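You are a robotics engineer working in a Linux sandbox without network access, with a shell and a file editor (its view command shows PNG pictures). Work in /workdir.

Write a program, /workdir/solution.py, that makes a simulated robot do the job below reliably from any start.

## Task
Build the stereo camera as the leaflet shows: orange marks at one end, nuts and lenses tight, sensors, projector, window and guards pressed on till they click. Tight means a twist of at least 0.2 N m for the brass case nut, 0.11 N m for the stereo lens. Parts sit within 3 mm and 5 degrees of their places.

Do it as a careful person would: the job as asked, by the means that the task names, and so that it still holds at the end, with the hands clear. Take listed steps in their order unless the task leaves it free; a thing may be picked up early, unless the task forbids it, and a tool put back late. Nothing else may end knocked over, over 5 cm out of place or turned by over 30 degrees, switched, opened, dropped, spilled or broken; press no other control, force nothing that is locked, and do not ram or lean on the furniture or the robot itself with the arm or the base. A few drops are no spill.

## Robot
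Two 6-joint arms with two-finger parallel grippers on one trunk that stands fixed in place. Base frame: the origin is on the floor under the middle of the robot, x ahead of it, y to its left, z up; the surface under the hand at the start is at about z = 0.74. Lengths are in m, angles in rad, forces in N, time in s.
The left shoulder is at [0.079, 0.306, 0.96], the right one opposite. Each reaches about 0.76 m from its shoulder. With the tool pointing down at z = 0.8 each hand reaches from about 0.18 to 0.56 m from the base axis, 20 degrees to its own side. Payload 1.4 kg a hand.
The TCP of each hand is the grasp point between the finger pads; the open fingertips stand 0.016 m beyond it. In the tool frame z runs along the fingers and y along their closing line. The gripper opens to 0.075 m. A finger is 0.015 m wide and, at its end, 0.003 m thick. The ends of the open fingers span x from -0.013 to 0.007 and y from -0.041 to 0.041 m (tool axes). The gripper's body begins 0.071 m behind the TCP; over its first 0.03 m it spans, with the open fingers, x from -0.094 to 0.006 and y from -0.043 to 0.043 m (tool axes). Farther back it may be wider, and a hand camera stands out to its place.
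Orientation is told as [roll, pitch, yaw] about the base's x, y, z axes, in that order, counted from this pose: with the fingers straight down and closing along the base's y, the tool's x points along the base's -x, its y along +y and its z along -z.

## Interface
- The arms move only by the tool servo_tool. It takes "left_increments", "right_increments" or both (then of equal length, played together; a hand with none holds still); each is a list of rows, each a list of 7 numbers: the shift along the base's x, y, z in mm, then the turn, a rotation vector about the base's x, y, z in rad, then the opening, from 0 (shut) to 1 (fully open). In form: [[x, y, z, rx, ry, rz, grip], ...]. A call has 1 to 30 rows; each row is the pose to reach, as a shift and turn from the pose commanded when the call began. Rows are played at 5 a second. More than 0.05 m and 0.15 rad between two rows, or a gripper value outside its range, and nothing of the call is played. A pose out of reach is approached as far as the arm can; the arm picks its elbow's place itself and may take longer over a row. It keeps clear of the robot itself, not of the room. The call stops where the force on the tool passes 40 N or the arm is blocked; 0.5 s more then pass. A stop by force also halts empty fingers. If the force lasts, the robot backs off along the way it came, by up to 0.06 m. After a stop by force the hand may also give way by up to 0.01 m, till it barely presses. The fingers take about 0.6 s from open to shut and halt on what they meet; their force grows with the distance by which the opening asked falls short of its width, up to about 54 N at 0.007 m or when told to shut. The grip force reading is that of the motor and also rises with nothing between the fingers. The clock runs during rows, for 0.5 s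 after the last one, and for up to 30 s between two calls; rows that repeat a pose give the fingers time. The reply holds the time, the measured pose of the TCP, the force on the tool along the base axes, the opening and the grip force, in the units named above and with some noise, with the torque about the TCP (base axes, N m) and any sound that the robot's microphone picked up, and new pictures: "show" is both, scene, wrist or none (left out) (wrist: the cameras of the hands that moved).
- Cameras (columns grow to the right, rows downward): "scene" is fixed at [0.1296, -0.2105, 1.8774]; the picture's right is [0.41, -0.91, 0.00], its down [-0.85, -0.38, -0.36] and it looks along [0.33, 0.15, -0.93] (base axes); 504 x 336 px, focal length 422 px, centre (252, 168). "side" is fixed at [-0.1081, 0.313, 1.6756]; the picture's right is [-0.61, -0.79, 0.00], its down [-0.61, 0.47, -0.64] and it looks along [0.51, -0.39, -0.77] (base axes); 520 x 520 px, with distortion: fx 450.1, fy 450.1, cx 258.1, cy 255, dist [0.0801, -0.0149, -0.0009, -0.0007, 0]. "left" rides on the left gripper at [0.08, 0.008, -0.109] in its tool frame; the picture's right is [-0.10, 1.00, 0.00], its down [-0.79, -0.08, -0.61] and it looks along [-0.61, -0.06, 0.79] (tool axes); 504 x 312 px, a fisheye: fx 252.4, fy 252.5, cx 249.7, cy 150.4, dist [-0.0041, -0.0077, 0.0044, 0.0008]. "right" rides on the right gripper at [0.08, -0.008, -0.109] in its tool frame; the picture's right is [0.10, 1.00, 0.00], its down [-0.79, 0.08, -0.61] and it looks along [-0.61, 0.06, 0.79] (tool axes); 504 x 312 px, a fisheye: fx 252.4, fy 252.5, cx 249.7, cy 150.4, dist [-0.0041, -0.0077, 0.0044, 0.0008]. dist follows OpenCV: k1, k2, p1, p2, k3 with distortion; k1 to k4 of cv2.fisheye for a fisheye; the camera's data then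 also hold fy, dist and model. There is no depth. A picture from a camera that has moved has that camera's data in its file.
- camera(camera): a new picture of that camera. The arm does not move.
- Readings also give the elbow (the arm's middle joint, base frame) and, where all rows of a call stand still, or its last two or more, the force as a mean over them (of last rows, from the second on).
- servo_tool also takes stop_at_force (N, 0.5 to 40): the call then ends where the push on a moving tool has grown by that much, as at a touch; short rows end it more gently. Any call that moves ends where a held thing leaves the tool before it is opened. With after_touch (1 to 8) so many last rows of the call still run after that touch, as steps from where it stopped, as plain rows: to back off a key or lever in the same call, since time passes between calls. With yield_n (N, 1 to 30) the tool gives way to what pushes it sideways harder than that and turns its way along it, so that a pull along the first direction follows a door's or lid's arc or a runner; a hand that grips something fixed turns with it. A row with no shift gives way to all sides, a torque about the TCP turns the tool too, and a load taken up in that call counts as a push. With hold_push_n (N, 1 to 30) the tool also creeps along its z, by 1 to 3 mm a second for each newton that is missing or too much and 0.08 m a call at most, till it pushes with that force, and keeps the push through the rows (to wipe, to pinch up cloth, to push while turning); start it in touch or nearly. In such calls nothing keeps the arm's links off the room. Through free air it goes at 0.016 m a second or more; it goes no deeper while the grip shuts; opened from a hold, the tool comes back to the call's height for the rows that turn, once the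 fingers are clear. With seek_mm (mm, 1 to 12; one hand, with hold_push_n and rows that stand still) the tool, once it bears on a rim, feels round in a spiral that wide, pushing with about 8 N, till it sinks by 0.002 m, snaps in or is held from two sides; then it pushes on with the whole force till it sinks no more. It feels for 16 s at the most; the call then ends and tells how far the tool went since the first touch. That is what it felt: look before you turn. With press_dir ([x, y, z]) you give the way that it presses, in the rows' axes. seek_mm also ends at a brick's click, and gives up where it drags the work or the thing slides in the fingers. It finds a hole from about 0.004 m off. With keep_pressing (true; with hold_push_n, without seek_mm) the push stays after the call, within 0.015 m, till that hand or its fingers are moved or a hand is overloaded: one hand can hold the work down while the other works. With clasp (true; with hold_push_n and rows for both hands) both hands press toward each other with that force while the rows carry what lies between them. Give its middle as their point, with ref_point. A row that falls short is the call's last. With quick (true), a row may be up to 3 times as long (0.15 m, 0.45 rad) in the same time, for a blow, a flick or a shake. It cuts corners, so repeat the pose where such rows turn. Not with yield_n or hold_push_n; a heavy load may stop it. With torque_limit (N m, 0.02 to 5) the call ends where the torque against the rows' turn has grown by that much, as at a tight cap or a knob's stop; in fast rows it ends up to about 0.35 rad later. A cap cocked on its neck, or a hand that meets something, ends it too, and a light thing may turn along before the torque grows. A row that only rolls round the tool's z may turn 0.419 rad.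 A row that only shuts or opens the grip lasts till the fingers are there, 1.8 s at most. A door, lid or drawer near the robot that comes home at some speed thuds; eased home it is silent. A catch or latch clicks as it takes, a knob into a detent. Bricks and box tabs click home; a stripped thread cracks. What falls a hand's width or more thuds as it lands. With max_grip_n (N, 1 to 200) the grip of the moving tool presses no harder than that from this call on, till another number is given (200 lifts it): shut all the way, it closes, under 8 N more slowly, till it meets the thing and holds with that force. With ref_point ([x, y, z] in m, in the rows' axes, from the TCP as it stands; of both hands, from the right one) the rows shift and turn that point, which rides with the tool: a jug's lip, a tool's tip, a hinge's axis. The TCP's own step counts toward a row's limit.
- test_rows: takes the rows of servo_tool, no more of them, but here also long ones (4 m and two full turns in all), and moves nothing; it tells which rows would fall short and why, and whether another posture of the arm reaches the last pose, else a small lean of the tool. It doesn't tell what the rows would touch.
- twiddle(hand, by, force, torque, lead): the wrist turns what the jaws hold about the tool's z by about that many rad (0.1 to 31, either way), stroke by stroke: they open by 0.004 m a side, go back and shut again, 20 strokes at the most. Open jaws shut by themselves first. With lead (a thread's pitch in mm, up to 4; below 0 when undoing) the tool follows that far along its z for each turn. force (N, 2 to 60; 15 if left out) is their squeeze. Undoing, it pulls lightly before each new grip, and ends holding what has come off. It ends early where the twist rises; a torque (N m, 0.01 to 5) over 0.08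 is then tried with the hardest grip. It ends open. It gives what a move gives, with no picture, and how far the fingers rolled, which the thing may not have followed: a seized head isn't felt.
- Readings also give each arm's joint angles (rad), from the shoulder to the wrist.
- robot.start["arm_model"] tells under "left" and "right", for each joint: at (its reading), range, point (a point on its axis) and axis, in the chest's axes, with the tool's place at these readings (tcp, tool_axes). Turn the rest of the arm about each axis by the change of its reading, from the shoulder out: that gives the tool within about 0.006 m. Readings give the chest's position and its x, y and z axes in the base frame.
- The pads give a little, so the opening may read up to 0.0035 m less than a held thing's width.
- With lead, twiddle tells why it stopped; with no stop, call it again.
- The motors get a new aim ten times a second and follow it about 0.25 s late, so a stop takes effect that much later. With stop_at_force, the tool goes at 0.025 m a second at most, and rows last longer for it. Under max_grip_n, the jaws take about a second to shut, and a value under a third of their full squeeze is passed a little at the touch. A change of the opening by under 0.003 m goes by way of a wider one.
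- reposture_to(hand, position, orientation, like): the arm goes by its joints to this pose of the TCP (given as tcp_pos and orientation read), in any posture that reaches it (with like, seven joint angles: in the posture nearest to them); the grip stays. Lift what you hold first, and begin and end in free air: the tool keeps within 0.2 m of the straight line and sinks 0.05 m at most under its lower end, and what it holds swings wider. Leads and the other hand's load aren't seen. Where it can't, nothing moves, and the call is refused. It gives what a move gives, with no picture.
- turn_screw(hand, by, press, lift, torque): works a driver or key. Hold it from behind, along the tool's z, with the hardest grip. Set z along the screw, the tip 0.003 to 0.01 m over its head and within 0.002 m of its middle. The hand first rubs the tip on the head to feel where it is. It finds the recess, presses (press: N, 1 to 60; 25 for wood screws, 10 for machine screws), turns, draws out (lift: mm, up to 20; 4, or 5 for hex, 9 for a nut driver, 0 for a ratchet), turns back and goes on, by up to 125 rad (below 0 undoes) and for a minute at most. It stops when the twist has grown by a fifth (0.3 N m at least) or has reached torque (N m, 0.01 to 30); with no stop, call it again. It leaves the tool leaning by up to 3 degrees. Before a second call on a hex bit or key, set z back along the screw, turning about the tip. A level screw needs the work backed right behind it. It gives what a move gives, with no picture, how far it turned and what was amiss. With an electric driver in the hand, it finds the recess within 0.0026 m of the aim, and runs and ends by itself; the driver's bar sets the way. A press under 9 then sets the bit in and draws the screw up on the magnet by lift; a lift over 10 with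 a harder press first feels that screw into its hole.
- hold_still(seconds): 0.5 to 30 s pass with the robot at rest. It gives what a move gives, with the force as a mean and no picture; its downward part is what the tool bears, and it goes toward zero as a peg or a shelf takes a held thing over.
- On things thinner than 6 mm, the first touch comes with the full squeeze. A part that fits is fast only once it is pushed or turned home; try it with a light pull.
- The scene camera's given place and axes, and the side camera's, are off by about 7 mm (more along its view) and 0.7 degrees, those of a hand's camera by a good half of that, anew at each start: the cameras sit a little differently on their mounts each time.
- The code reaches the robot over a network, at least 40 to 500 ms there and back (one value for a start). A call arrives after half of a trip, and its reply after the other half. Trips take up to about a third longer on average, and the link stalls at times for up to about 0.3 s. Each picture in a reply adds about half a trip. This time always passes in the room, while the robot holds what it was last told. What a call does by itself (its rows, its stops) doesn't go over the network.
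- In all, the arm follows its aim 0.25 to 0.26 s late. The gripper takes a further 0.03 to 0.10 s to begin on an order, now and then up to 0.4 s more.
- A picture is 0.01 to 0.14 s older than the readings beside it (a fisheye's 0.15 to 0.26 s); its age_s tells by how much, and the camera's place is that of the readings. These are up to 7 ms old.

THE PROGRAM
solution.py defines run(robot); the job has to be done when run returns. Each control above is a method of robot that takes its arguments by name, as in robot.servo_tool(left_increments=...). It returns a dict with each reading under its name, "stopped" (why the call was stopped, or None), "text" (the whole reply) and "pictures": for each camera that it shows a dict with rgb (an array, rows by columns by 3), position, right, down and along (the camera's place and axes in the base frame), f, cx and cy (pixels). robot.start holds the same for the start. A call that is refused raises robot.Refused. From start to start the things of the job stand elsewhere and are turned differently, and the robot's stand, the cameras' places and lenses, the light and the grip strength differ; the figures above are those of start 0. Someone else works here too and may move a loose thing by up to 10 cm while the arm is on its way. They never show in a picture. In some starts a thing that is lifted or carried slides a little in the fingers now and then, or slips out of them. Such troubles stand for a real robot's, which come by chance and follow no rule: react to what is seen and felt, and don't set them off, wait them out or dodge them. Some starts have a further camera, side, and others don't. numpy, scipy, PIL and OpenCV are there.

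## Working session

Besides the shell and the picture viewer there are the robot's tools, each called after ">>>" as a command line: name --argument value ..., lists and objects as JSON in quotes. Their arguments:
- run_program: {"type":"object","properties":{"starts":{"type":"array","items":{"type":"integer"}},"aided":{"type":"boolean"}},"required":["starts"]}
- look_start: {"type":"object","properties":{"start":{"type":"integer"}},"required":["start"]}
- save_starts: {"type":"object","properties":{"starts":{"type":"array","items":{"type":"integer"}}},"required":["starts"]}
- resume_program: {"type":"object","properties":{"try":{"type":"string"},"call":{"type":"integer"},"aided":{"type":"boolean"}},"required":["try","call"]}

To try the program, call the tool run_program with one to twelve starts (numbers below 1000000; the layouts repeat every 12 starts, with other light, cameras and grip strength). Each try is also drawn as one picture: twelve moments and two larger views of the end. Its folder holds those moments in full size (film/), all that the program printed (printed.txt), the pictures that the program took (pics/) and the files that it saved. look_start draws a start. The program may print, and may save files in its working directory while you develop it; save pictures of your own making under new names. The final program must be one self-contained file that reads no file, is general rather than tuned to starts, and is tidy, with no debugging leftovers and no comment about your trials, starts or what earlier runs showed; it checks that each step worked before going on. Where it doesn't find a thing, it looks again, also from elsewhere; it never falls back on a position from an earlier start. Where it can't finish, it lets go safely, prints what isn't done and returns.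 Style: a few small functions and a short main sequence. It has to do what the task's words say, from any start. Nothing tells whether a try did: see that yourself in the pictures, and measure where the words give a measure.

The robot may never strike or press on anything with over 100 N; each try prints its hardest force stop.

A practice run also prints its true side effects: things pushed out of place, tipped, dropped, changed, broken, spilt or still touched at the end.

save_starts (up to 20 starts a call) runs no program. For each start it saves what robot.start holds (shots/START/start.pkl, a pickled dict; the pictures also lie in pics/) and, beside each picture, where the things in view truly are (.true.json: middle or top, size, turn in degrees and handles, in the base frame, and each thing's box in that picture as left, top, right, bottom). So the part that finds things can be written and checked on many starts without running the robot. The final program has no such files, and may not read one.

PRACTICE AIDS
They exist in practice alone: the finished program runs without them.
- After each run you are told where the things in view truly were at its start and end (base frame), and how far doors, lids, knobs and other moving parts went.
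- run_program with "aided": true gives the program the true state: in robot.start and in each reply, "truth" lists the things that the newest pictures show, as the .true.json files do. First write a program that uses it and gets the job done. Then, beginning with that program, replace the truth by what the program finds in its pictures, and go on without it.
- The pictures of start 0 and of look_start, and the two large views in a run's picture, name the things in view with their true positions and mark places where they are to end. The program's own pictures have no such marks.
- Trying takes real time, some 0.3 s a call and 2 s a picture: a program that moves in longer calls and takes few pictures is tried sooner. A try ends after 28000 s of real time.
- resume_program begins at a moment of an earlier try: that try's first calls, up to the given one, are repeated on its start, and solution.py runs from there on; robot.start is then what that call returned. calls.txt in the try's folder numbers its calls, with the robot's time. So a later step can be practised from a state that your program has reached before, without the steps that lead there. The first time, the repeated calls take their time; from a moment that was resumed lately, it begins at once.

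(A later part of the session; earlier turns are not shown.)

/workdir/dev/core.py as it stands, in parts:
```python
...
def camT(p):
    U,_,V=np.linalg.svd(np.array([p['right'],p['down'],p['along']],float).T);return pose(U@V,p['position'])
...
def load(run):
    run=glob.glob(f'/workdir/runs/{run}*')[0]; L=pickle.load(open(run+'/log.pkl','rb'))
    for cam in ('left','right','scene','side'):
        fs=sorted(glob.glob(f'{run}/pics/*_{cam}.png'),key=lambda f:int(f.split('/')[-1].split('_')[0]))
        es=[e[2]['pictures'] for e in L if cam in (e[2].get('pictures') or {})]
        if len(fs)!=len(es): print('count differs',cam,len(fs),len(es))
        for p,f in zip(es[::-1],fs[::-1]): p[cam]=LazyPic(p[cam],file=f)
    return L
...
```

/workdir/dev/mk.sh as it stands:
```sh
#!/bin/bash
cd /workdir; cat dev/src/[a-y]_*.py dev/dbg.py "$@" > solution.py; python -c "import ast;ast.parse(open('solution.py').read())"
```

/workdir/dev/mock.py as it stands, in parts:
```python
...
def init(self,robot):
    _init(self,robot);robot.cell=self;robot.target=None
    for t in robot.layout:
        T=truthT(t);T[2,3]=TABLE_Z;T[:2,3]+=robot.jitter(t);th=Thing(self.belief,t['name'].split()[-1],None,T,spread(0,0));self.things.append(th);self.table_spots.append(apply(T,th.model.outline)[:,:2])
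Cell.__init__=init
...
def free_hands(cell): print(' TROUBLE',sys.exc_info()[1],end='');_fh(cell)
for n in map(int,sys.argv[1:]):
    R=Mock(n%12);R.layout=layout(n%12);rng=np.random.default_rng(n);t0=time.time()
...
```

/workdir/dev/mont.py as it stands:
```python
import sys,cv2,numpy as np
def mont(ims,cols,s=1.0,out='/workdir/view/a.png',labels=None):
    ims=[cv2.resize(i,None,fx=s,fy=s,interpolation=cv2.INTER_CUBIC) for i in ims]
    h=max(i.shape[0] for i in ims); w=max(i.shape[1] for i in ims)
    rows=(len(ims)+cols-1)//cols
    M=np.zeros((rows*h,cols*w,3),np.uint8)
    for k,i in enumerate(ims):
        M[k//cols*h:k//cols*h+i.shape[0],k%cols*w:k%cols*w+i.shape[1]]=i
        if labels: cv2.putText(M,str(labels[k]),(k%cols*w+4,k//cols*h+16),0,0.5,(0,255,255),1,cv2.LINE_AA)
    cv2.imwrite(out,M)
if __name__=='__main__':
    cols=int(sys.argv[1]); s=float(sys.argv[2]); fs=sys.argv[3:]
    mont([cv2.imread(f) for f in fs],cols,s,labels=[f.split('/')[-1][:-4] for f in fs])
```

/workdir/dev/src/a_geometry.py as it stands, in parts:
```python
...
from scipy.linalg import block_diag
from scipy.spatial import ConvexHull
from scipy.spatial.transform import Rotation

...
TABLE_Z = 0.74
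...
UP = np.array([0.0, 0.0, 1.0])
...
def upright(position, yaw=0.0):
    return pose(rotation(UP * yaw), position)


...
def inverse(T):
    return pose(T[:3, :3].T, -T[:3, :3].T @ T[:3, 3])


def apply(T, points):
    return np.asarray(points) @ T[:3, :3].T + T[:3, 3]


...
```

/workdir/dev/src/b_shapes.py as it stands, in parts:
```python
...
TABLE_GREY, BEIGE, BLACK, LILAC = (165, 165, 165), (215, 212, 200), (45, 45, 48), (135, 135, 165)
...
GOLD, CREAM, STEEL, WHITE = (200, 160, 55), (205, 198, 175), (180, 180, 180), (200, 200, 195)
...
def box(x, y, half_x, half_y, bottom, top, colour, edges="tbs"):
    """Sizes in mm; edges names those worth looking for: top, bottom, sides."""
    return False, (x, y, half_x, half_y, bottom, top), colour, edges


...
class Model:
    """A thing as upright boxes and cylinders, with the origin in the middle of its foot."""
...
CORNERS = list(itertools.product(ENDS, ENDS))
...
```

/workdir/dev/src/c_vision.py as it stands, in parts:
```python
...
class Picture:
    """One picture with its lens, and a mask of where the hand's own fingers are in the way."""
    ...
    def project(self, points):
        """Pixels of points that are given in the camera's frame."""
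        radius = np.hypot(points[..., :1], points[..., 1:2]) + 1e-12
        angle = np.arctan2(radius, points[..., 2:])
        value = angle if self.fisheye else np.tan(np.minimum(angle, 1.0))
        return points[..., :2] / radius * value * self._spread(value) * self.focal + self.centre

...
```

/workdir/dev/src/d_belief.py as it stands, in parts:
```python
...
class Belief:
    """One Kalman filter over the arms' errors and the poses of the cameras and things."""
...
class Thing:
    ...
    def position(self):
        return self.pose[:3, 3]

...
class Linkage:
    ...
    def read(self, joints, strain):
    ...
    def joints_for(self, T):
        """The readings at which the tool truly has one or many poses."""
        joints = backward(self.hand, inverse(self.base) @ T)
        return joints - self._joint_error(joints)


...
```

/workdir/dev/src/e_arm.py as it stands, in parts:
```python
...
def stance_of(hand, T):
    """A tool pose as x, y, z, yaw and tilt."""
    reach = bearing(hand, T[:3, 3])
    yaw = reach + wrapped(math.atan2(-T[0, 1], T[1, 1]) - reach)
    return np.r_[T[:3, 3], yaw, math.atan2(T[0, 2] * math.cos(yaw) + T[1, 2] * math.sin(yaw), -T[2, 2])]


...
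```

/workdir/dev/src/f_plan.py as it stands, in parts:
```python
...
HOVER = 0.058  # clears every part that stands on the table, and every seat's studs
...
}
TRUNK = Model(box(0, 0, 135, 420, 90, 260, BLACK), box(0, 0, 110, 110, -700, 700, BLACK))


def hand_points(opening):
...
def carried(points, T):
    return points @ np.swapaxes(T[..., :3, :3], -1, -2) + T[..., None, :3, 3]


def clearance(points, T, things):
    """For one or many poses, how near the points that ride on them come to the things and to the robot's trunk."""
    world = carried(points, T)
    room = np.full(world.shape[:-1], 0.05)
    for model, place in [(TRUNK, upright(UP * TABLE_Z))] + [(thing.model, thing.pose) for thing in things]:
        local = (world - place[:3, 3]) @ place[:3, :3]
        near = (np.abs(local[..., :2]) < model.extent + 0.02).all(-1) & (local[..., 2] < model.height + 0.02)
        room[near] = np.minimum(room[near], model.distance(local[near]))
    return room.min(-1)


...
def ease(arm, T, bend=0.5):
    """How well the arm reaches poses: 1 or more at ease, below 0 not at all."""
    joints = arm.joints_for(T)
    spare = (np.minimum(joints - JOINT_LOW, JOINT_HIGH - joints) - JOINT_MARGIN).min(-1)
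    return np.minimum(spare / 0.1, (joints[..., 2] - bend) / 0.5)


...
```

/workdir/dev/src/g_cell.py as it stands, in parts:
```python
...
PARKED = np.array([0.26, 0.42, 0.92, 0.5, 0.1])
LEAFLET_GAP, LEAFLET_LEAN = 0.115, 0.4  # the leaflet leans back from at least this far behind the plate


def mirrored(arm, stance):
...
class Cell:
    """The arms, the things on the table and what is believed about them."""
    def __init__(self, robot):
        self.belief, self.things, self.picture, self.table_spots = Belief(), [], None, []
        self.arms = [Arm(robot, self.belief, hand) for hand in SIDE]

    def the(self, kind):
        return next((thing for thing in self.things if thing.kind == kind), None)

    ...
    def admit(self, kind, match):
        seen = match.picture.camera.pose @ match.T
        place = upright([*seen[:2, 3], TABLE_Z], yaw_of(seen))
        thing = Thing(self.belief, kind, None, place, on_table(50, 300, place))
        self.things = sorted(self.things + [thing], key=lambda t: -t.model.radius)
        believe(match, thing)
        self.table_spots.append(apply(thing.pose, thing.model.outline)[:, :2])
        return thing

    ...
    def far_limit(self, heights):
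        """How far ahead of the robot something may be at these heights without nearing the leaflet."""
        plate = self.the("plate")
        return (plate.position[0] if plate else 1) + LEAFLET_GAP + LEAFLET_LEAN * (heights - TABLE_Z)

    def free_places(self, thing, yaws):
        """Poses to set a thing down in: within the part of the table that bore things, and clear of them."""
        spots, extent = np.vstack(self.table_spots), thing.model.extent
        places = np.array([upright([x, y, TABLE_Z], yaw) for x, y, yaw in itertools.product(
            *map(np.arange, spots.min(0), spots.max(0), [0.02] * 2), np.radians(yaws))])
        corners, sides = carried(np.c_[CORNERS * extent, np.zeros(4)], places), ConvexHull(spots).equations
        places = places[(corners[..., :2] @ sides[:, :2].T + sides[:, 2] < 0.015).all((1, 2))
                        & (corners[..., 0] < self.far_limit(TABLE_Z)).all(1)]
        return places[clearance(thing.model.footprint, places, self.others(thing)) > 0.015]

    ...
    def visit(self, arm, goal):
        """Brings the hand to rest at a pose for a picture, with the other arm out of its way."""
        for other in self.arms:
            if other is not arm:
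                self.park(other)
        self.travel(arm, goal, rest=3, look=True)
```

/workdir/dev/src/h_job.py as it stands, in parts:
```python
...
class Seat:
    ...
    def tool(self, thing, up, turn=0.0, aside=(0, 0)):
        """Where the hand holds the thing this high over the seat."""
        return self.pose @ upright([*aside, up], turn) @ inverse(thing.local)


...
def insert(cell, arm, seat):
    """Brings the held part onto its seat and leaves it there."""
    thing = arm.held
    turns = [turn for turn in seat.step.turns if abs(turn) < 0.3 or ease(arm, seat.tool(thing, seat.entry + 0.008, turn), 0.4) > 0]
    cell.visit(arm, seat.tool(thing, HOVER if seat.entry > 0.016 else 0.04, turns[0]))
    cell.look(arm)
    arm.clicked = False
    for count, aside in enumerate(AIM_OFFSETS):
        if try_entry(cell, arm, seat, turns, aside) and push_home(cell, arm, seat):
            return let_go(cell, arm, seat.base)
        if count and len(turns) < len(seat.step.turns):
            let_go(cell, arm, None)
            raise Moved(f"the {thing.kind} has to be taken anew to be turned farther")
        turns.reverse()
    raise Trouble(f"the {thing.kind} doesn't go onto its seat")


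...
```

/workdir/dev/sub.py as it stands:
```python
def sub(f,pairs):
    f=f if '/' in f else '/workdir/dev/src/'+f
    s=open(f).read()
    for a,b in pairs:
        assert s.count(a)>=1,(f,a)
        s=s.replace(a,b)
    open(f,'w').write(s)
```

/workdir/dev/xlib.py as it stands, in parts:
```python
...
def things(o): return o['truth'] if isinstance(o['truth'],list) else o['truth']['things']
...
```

View /workdir/view/a.png

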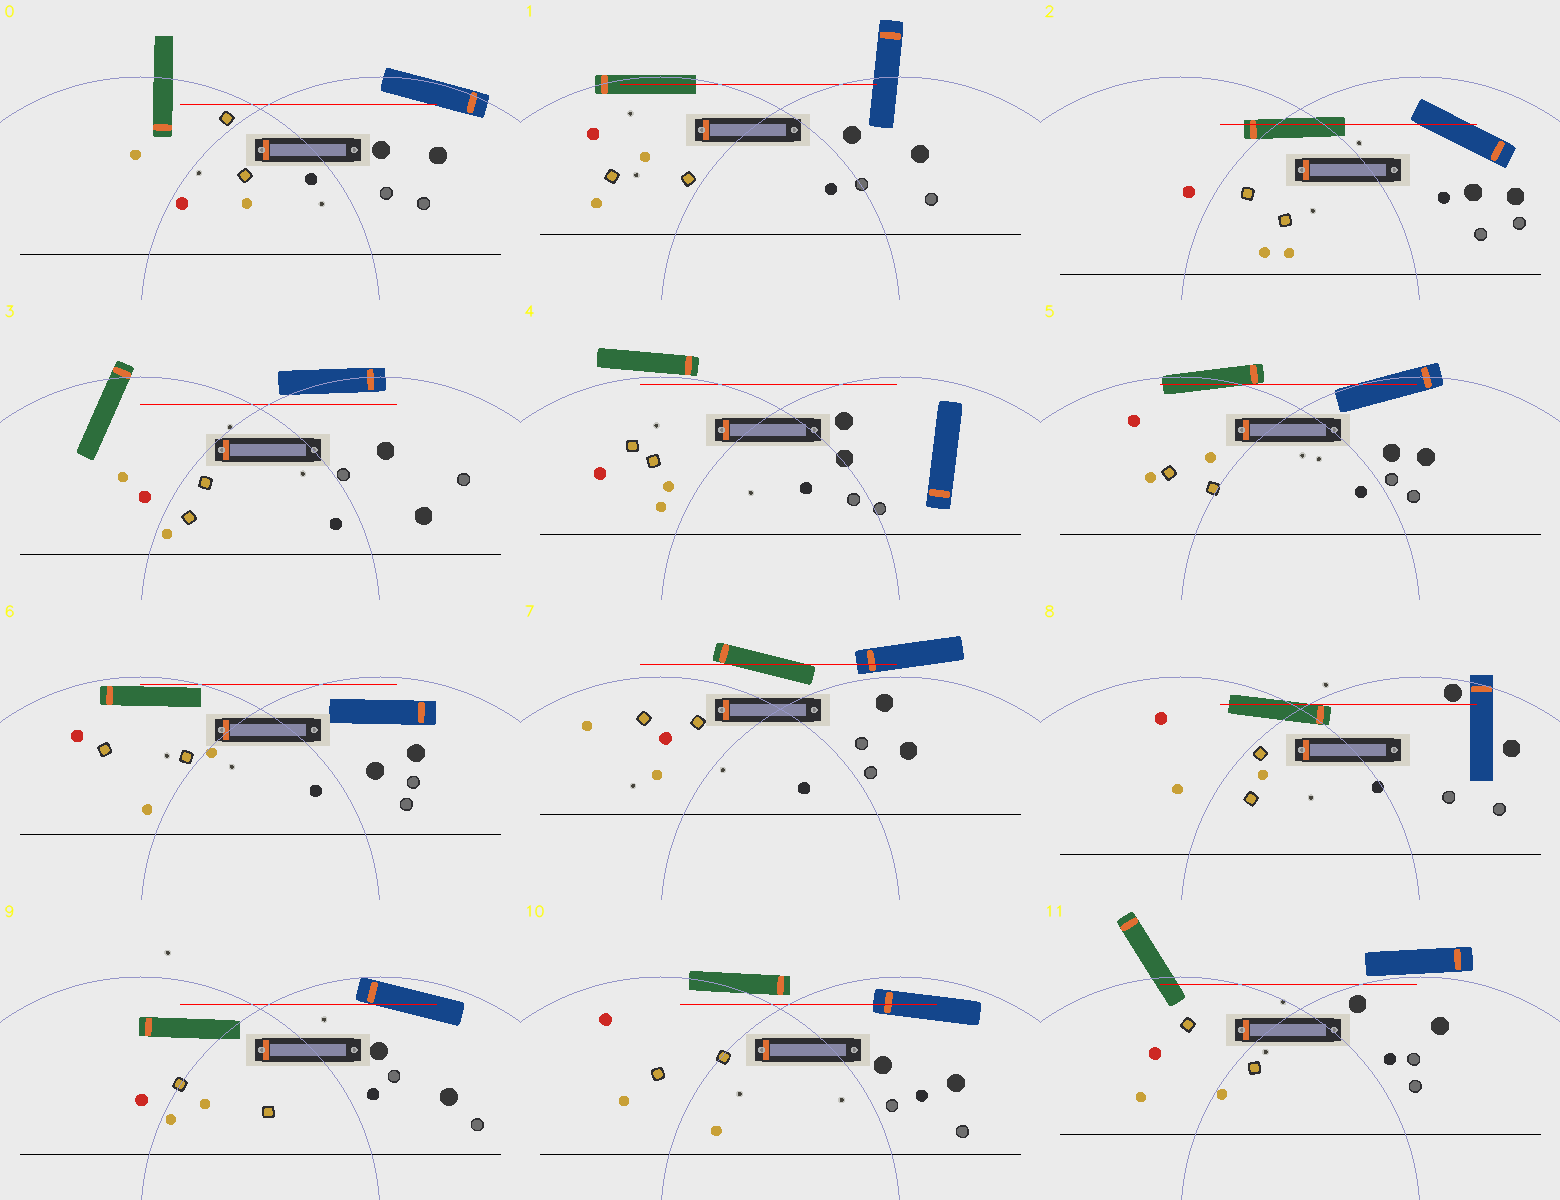

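```bash
cd /workdir; cat > dev/t30.py <<'E'
exec(open('/workdir/dev/core.py').read())
ims=[];step=.003
xs=np.arange(1.0,0.1,-step);ys=np.arange(.78,-.78,-step)
G=np.stack([*np.meshgrid(xs,ys,indexing='ij'),np.full((len(xs),len(ys)),.74)],-1)
for s in range(12):
    st=pickle.load(open(f'shots/{s+12}/start.pkl','rb'));d=st['pictures']['scene'];p=Picture(d,None)
    px=p.project(apply(inverse(camT(d)),G)).astype(np.float32);im=cv2.remap(d['rgb'][...,::-1].copy(),px,None,cv2.INTER_LINEAR)
    f=lambda x,y:(int((.78-y)/step),int((1.0-x)/step))
    x,y=[t for t in pickle.load(open(f'dev/layout{s}.pkl','rb')) if 'plate' in t['name']][0]['centre'][:2]
    cv2.rectangle(im,f(x+.115,y+.5),f(x-.22,y-.5),(0,0,255),1)
    ims.append(im)
mont(ims,3,labels=list(range(12)))
E
python dev/t30.py
```

```text
(no output)
```

View /workdir/view/a.png

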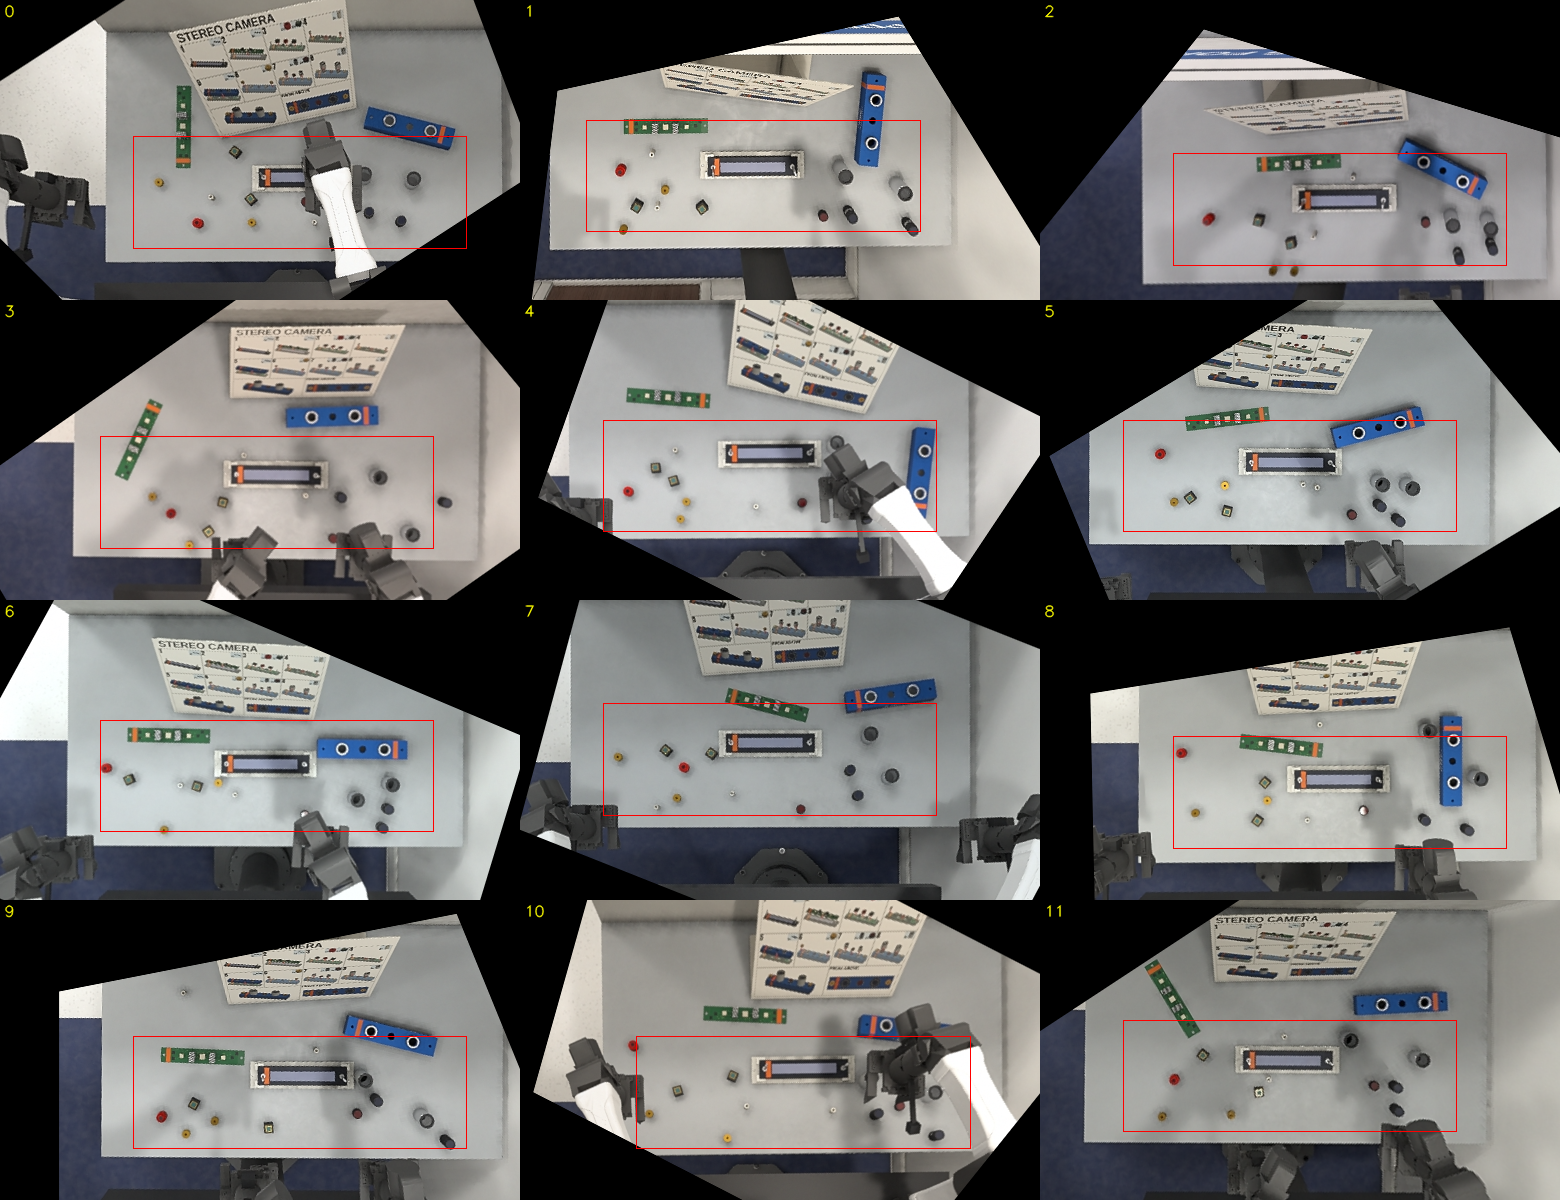

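```bash
cd /workdir; python - <<'E'
exec(open('dev/sub.py').read())
sub('g_cell.py',[
('''        """Poses to set a thing down in: within the part of the table that bore things, and clear of them."""
        spots, extent = np.vstack(self.table_spots), thing.model.extent
        places = np.array([upright([x, y, TABLE_Z], yaw) for x, y, yaw in itertools.product(
            *map(np.arange, spots.min(0), spots.max(0), [0.02] * 2), np.radians(yaws))])
        corners, sides = carried(np.c_[CORNERS * extent, np.zeros(4)], places), ConvexHull(spots).equations
        places = places[(corners[..., :2] @ sides[:, :2].T + sides[:, 2] < 0.015).all((1, 2))
                        & (corners[..., 0] < self.far_limit(TABLE_Z)).all(1)]
''','''        """Poses to set a thing down in, on the bench round the plate and clear of the other things."""
        low, high = self.the("plate").position[:2] + BENCH
        places = np.array([upright([x, y, TABLE_Z], yaw) for x, y, yaw in itertools.product(
            *map(np.arange, low, high, [0.02] * 2), np.radians(yaws))])
        corners = carried(np.c_[CORNERS * thing.model.extent, np.zeros(4)], places)[..., :2]
        places = places[((corners > low) & (corners < high)).all((1, 2))]
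'''),
("self.belief, self.things, self.picture, self.table_spots = Belief(), [], None, []","self.belief, self.things, self.picture = Belief(), [], None"),
("        self.table_spots.append(apply(thing.pose, thing.model.outline)[:, :2])\n",""),
("# the leaflet leans back from at least this far behind the plate\n","# the leaflet leans back from at least this far behind the plate\nBENCH = np.array([[-0.225, -0.48], [LEAFLET_GAP, 0.52]])  # the room for parts, from the plate\n"),
])
sub('a_geometry.py',[("from scipy.spatial import ConvexHull\n","")])
sub('f_plan.py',[
("box(0, 0, 110, 110, -700, 700, BLACK))\n","box(0, 0, 110, 110, -700, 700, BLACK))\nWALL = Model(box(720, 0, 100, 600, -700, 700, WHITE))  # at the bench's right end, in the plate's frame\n"),
('''    """For one or many poses, how near the points that ride on them come to the things and to the robot's trunk."""
''','''    """For one or many poses, how near the points that ride on them come to the things, the wall and the trunk."""
'''),
('''    for model, place in [(TRUNK, upright(UP * TABLE_Z))] + [(thing.model, thing.pose) for thing in things]:
''','''    fixed = [(TRUNK, upright(UP * TABLE_Z))] + [(WALL, thing.pose) for thing in things if thing.kind == "plate"]
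    for model, place in fixed + [(thing.model, thing.pose) for thing in things]:
'''),
])
sub('/workdir/dev/mock.py',[(";self.table_spots.append(apply(T,th.model.outline)[:,:2])","")])
E
(python dev/mock.py 0 1 2 3 4 5  > /tmp/m1 2>&1 & python dev/mock.py 6 7 8 9 10 11 > /tmp/m2 2>&1; wait); cat /tmp/m1 /tmp/m2; dev/mk.sh
```

```text
0 15 boa:l0.8 sen:r0.8 sen:r0.6 pro:r0.6 spa:l0.9 spa:r0.9 <670 src0.7 v0.69> she:r0.7>(0.33,-0.14,105) she:r0.8 nut:l0.8[l165] nut:l0.5[r165] len:r0.9[r165] len:r0.9[r165] win:r0.7 gua:r0.9 gua:r0.9
    clock 1004 calls 448 pics 243 cpu 17 worst (np.float64(0.0022), 'window', 'push_home')
1 15 boa:l0.9 sen:l0.8 sen:l0.8 pro:l0.6 spa:l0.9 spa:l0.9 she:r0.8 nut:l0.8[l165] nut:l0.8[r150] len:l0.9[l165] len:r0.9[l140] win:l0.7 gua:l0.8 gua:r0.9
    clock 963 calls 434 pics 236 cpu 11 worst (np.float64(0.0005), 'projector', 'let_go')
2 15 boa:r0.9 sen:r0.8 sen:r0.8 pro:l0.4 spa:l0.9 spa:r0.9 she:r0.9 nut:l0.8[l165] nut:r0.8[r165] len:r0.9[r165] len:r0.9[r165] win:r0.7 gua:r0.9 gua:r0.9
    clock 965 calls 433 pics 236 cpu 14 worst (np.float64(0.0002), 'projector', 'let_go')
3 15 <522 src1.0 v0.85> boa:l1.0>(0.45,0.20,165) boa:l0.9 sen:l0.8 sen:r0.8 pro:l0.6 spa:l0.9 spa:r0.9 <798 src0.7 v0.67> she:r0.7>(0.55,-0.36,90) she:r0.9 nut:l0.8[l165] nut:l0.8[r165] len:r0.9[l165] len:r0.9[r165] win:l0.7 gua:r0.9 gua:r0.9
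    clock 1038 calls 463 pics 250 cpu 23 worst (np.float64(0.0005), 'projector', 'let_go')
4 15 <176 src0.9 v0.82> boa:l0.9>(0.42,0.19,45) boa:l0.8 sen:l0.8 sen:l0.8 <465 src1.0 v0.29> pro:l0.3 spa:l0.9 spa:l0.9 she:r0.6 nut:l0.8[l165] nut:l0.8[r165] len:l0.9[l165] len:r0.9[r150] win:l0.7 gua:r0.9 gua:r0.9
    clock 997 calls 448 pics 243 cpu 18 worst (np.float64(0.0001), 'window', 'travel')
5 15 <280 src1.0 v0.86> boa:l0.9>(0.44,0.49,-165) boa:l0.9 sen:l0.8 sen:l0.8 <492 src1.0 v0.29> pro:l0.3 spa:l0.9 spa:r0.9 <664 src0.7 v0.69> she:r0.7>(0.56,-0.29,105) she:r0.8 nut:l0.8[l165] nut:l0.8[r165] len:r0.9[l165] len:r0.9[r150] win:l0.7 gua:r0.9 gua:r0.9
    clock 1028 calls 462 pics 250 cpu 24 worst (np.float64(0.0001), 'window', 'travel')
6 15 boa:l0.9 sen:l0.8 sen:l0.7 <446 src1.0 v0.29> pro:l0.3 TROUBLE the left arm doesn't get where it should>(0.44,0.00,-60) <446 src1.0 v0.29> pro:r0.3 spa:l0.9 spa:l0.8 <1190 src0.7 v0.70> she:r0.7>(0.56,-0.36,105) she:r0.8 nut:l0.8[l165] nut:r0.8[r165] len:r0.9[l150] len:r0.9[r165] win:r0.7 gua:r0.9 gua:r0.9
    clock 1049 calls 469 pics 253 cpu 26 worst (np.float64(0.0016), 'lens', 'travel')
7 15 <180 src0.1 v0.08> boa:l0.1 sen:l0.8 sen:l0.7 <486 src1.0 v0.22> pro:l0.2 spa:l0.9 spa:r0.9 she:r0.6 nut:l0.8[l150] nut:l0.8[r140] len:l0.9[l140] len:r0.9[r120] win:l0.7 gua:r0.8 gua:r0.9
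    clock 944 calls 429 pics 233 cpu 14 worst (np.float64(-0.0015), 'window', 'travel')
8 15 <346 src1.0 v0.85> boa:l0.9>(0.39,0.18,-15) boa:r0.8 sen:r0.8 sen:r0.8 pro:l0.3 spa:l0.9 spa:r0.8 she:r0.9 nut:l0.8[l165] nut:l0.5[r165] len:r0.9[r165] len:r0.9[r165] win:r0.7 gua:r0.9 gua:r0.9
    clock 1004 calls 449 pics 243 cpu 17 worst (np.float64(-0.001), 'projector', 'let_go')
9 15 boa:l0.8 sen:r0.8 sen:r0.8 pro:l0.3 spa:r0.9 spa:l0.5 she:r0.6 nut:l0.8[l165] nut:r0.8[r165] len:r0.9[r165] len:r0.9[r165] win:r0.7 gua:r0.9 gua:r0.9
    clock 963 calls 434 pics 236 cpu 15 worst (np.float64(-0.001), 'projector', 'let_go')
10 15 <218 src1.0 v0.85> boa:l1.0>(0.31,0.09,75) boa:r0.8 sen:l0.8 sen:l0.7 pro:l0.3 spa:r0.9 spa:r0.9 she:r0.6 nut:l0.8[l165] nut:l0.8[r165] len:r0.9[r165] len:r0.9[r165] win:r0.7 gua:r0.9 gua:r0.9
    clock 1001 calls 447 pics 243 cpu 18 worst (np.float64(-0.001), 'projector', 'let_go')
11 15 <322 src0.9 v0.86> boa:l0.9>(0.46,0.49,-165) boa:l0.9 sen:l0.8 sen:l0.8 <528 src1.0 v0.29> pro:l0.3 spa:l0.9 spa:l0.9 <910 src0.7 v0.62> she:r0.6>(0.44,-0.15,150) she:r0.8 nut:l0.8[l165] nut:l0.8[r165] len:r0.9[l165] len:r0.9[r150] win:r0.7 gua:r0.9 gua:r0.9
    clock 1009 calls 459 pics 250 cpu 24 worst (np.float64(0.0002), 'window', 'travel')
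```

```bash
cd /workdir; cat > /tmp/d.py <<'E'
import sys
src=open('/workdir/dev/mock.py').read().replace("for n in map(int","""_tr=Cell.travel
def travel(s,arm,goal,**k):
    try: _tr(s,arm,goal,**k)
    except Trouble:
        print('\\ngoal',stance_of(arm.hand,goal),arm.joints_for(goal),ease(arm,goal),'at',stance_of(arm.hand,arm.pose),arm.joints);raise
Cell.travel=travel
for n in map(int""")
exec(src)
E
python /tmp/d.py 6
```

```text
6 15 boa:l0.9 sen:l0.8 sen:l0.7 <446 src1.0 v0.29> pro:l0.3
goal [ 0.53 -0.01  0.82 -1.79  0.63] [ 0.48  1.39  0.24  1.33  0.97 -1.25] -0.8982899213982692 at [ 0.51 -0.    0.8  -1.79  0.61] [ 0.48  1.39  0.33  1.33  0.97 -1.25]
 TROUBLE the left arm doesn't get where it should>(0.44,0.00,-60) <446 src1.0 v0.29> pro:r0.3 spa:l0.9 spa:l0.8 <1190 src0.7 v0.70> she:r0.7>(0.56,-0.36,105) she:r0.8 nut:l0.8[l165] nut:r0.8[r165] len:r0.9[l150] len:r0.9[r165] win:r0.7 gua:r0.9 gua:r0.9
    clock 1049 calls 469 pics 253 cpu 26 worst (np.float64(0.0016), 'lens', 'travel')
```

```bash
cd /workdir; python - <<'E'
exec(open('dev/sub.py').read())
sub('h_job.py',[
("ease(arm, seat.tool(thing, seat.entry + 0.008, turn), 0.4) > 0]","ease(arm, seat.tool(thing, seat.entry + 0.008, turn)) > 0]"),
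("cell.visit(arm, seat.tool(thing, HOVER if seat.entry > 0.016 else 0.04, turns[0]))","cell.visit(arm, seat.tool(thing, HOVER if seat.entry > 0.016 else 0.04))"),
])
E
python dev/mock.py 6; dev/mk.sh
```

```text
6 15 boa:l0.9 sen:l0.8 sen:l0.7 <446 src1.0 v0.29> pro:l0.3 spa:l0.9 spa:l0.8 <1190 src0.7 v0.70> she:r0.7>(0.56,-0.36,105) she:r0.8 nut:l0.8[l165] nut:r0.8[r165] len:r0.9[l150] len:r0.9[r165] win:r0.7 gua:r0.9 gua:r0.9
    clock 974 calls 442 pics 240 cpu 20 worst (np.float64(-0.0005), 'projector', 'let_go')
```

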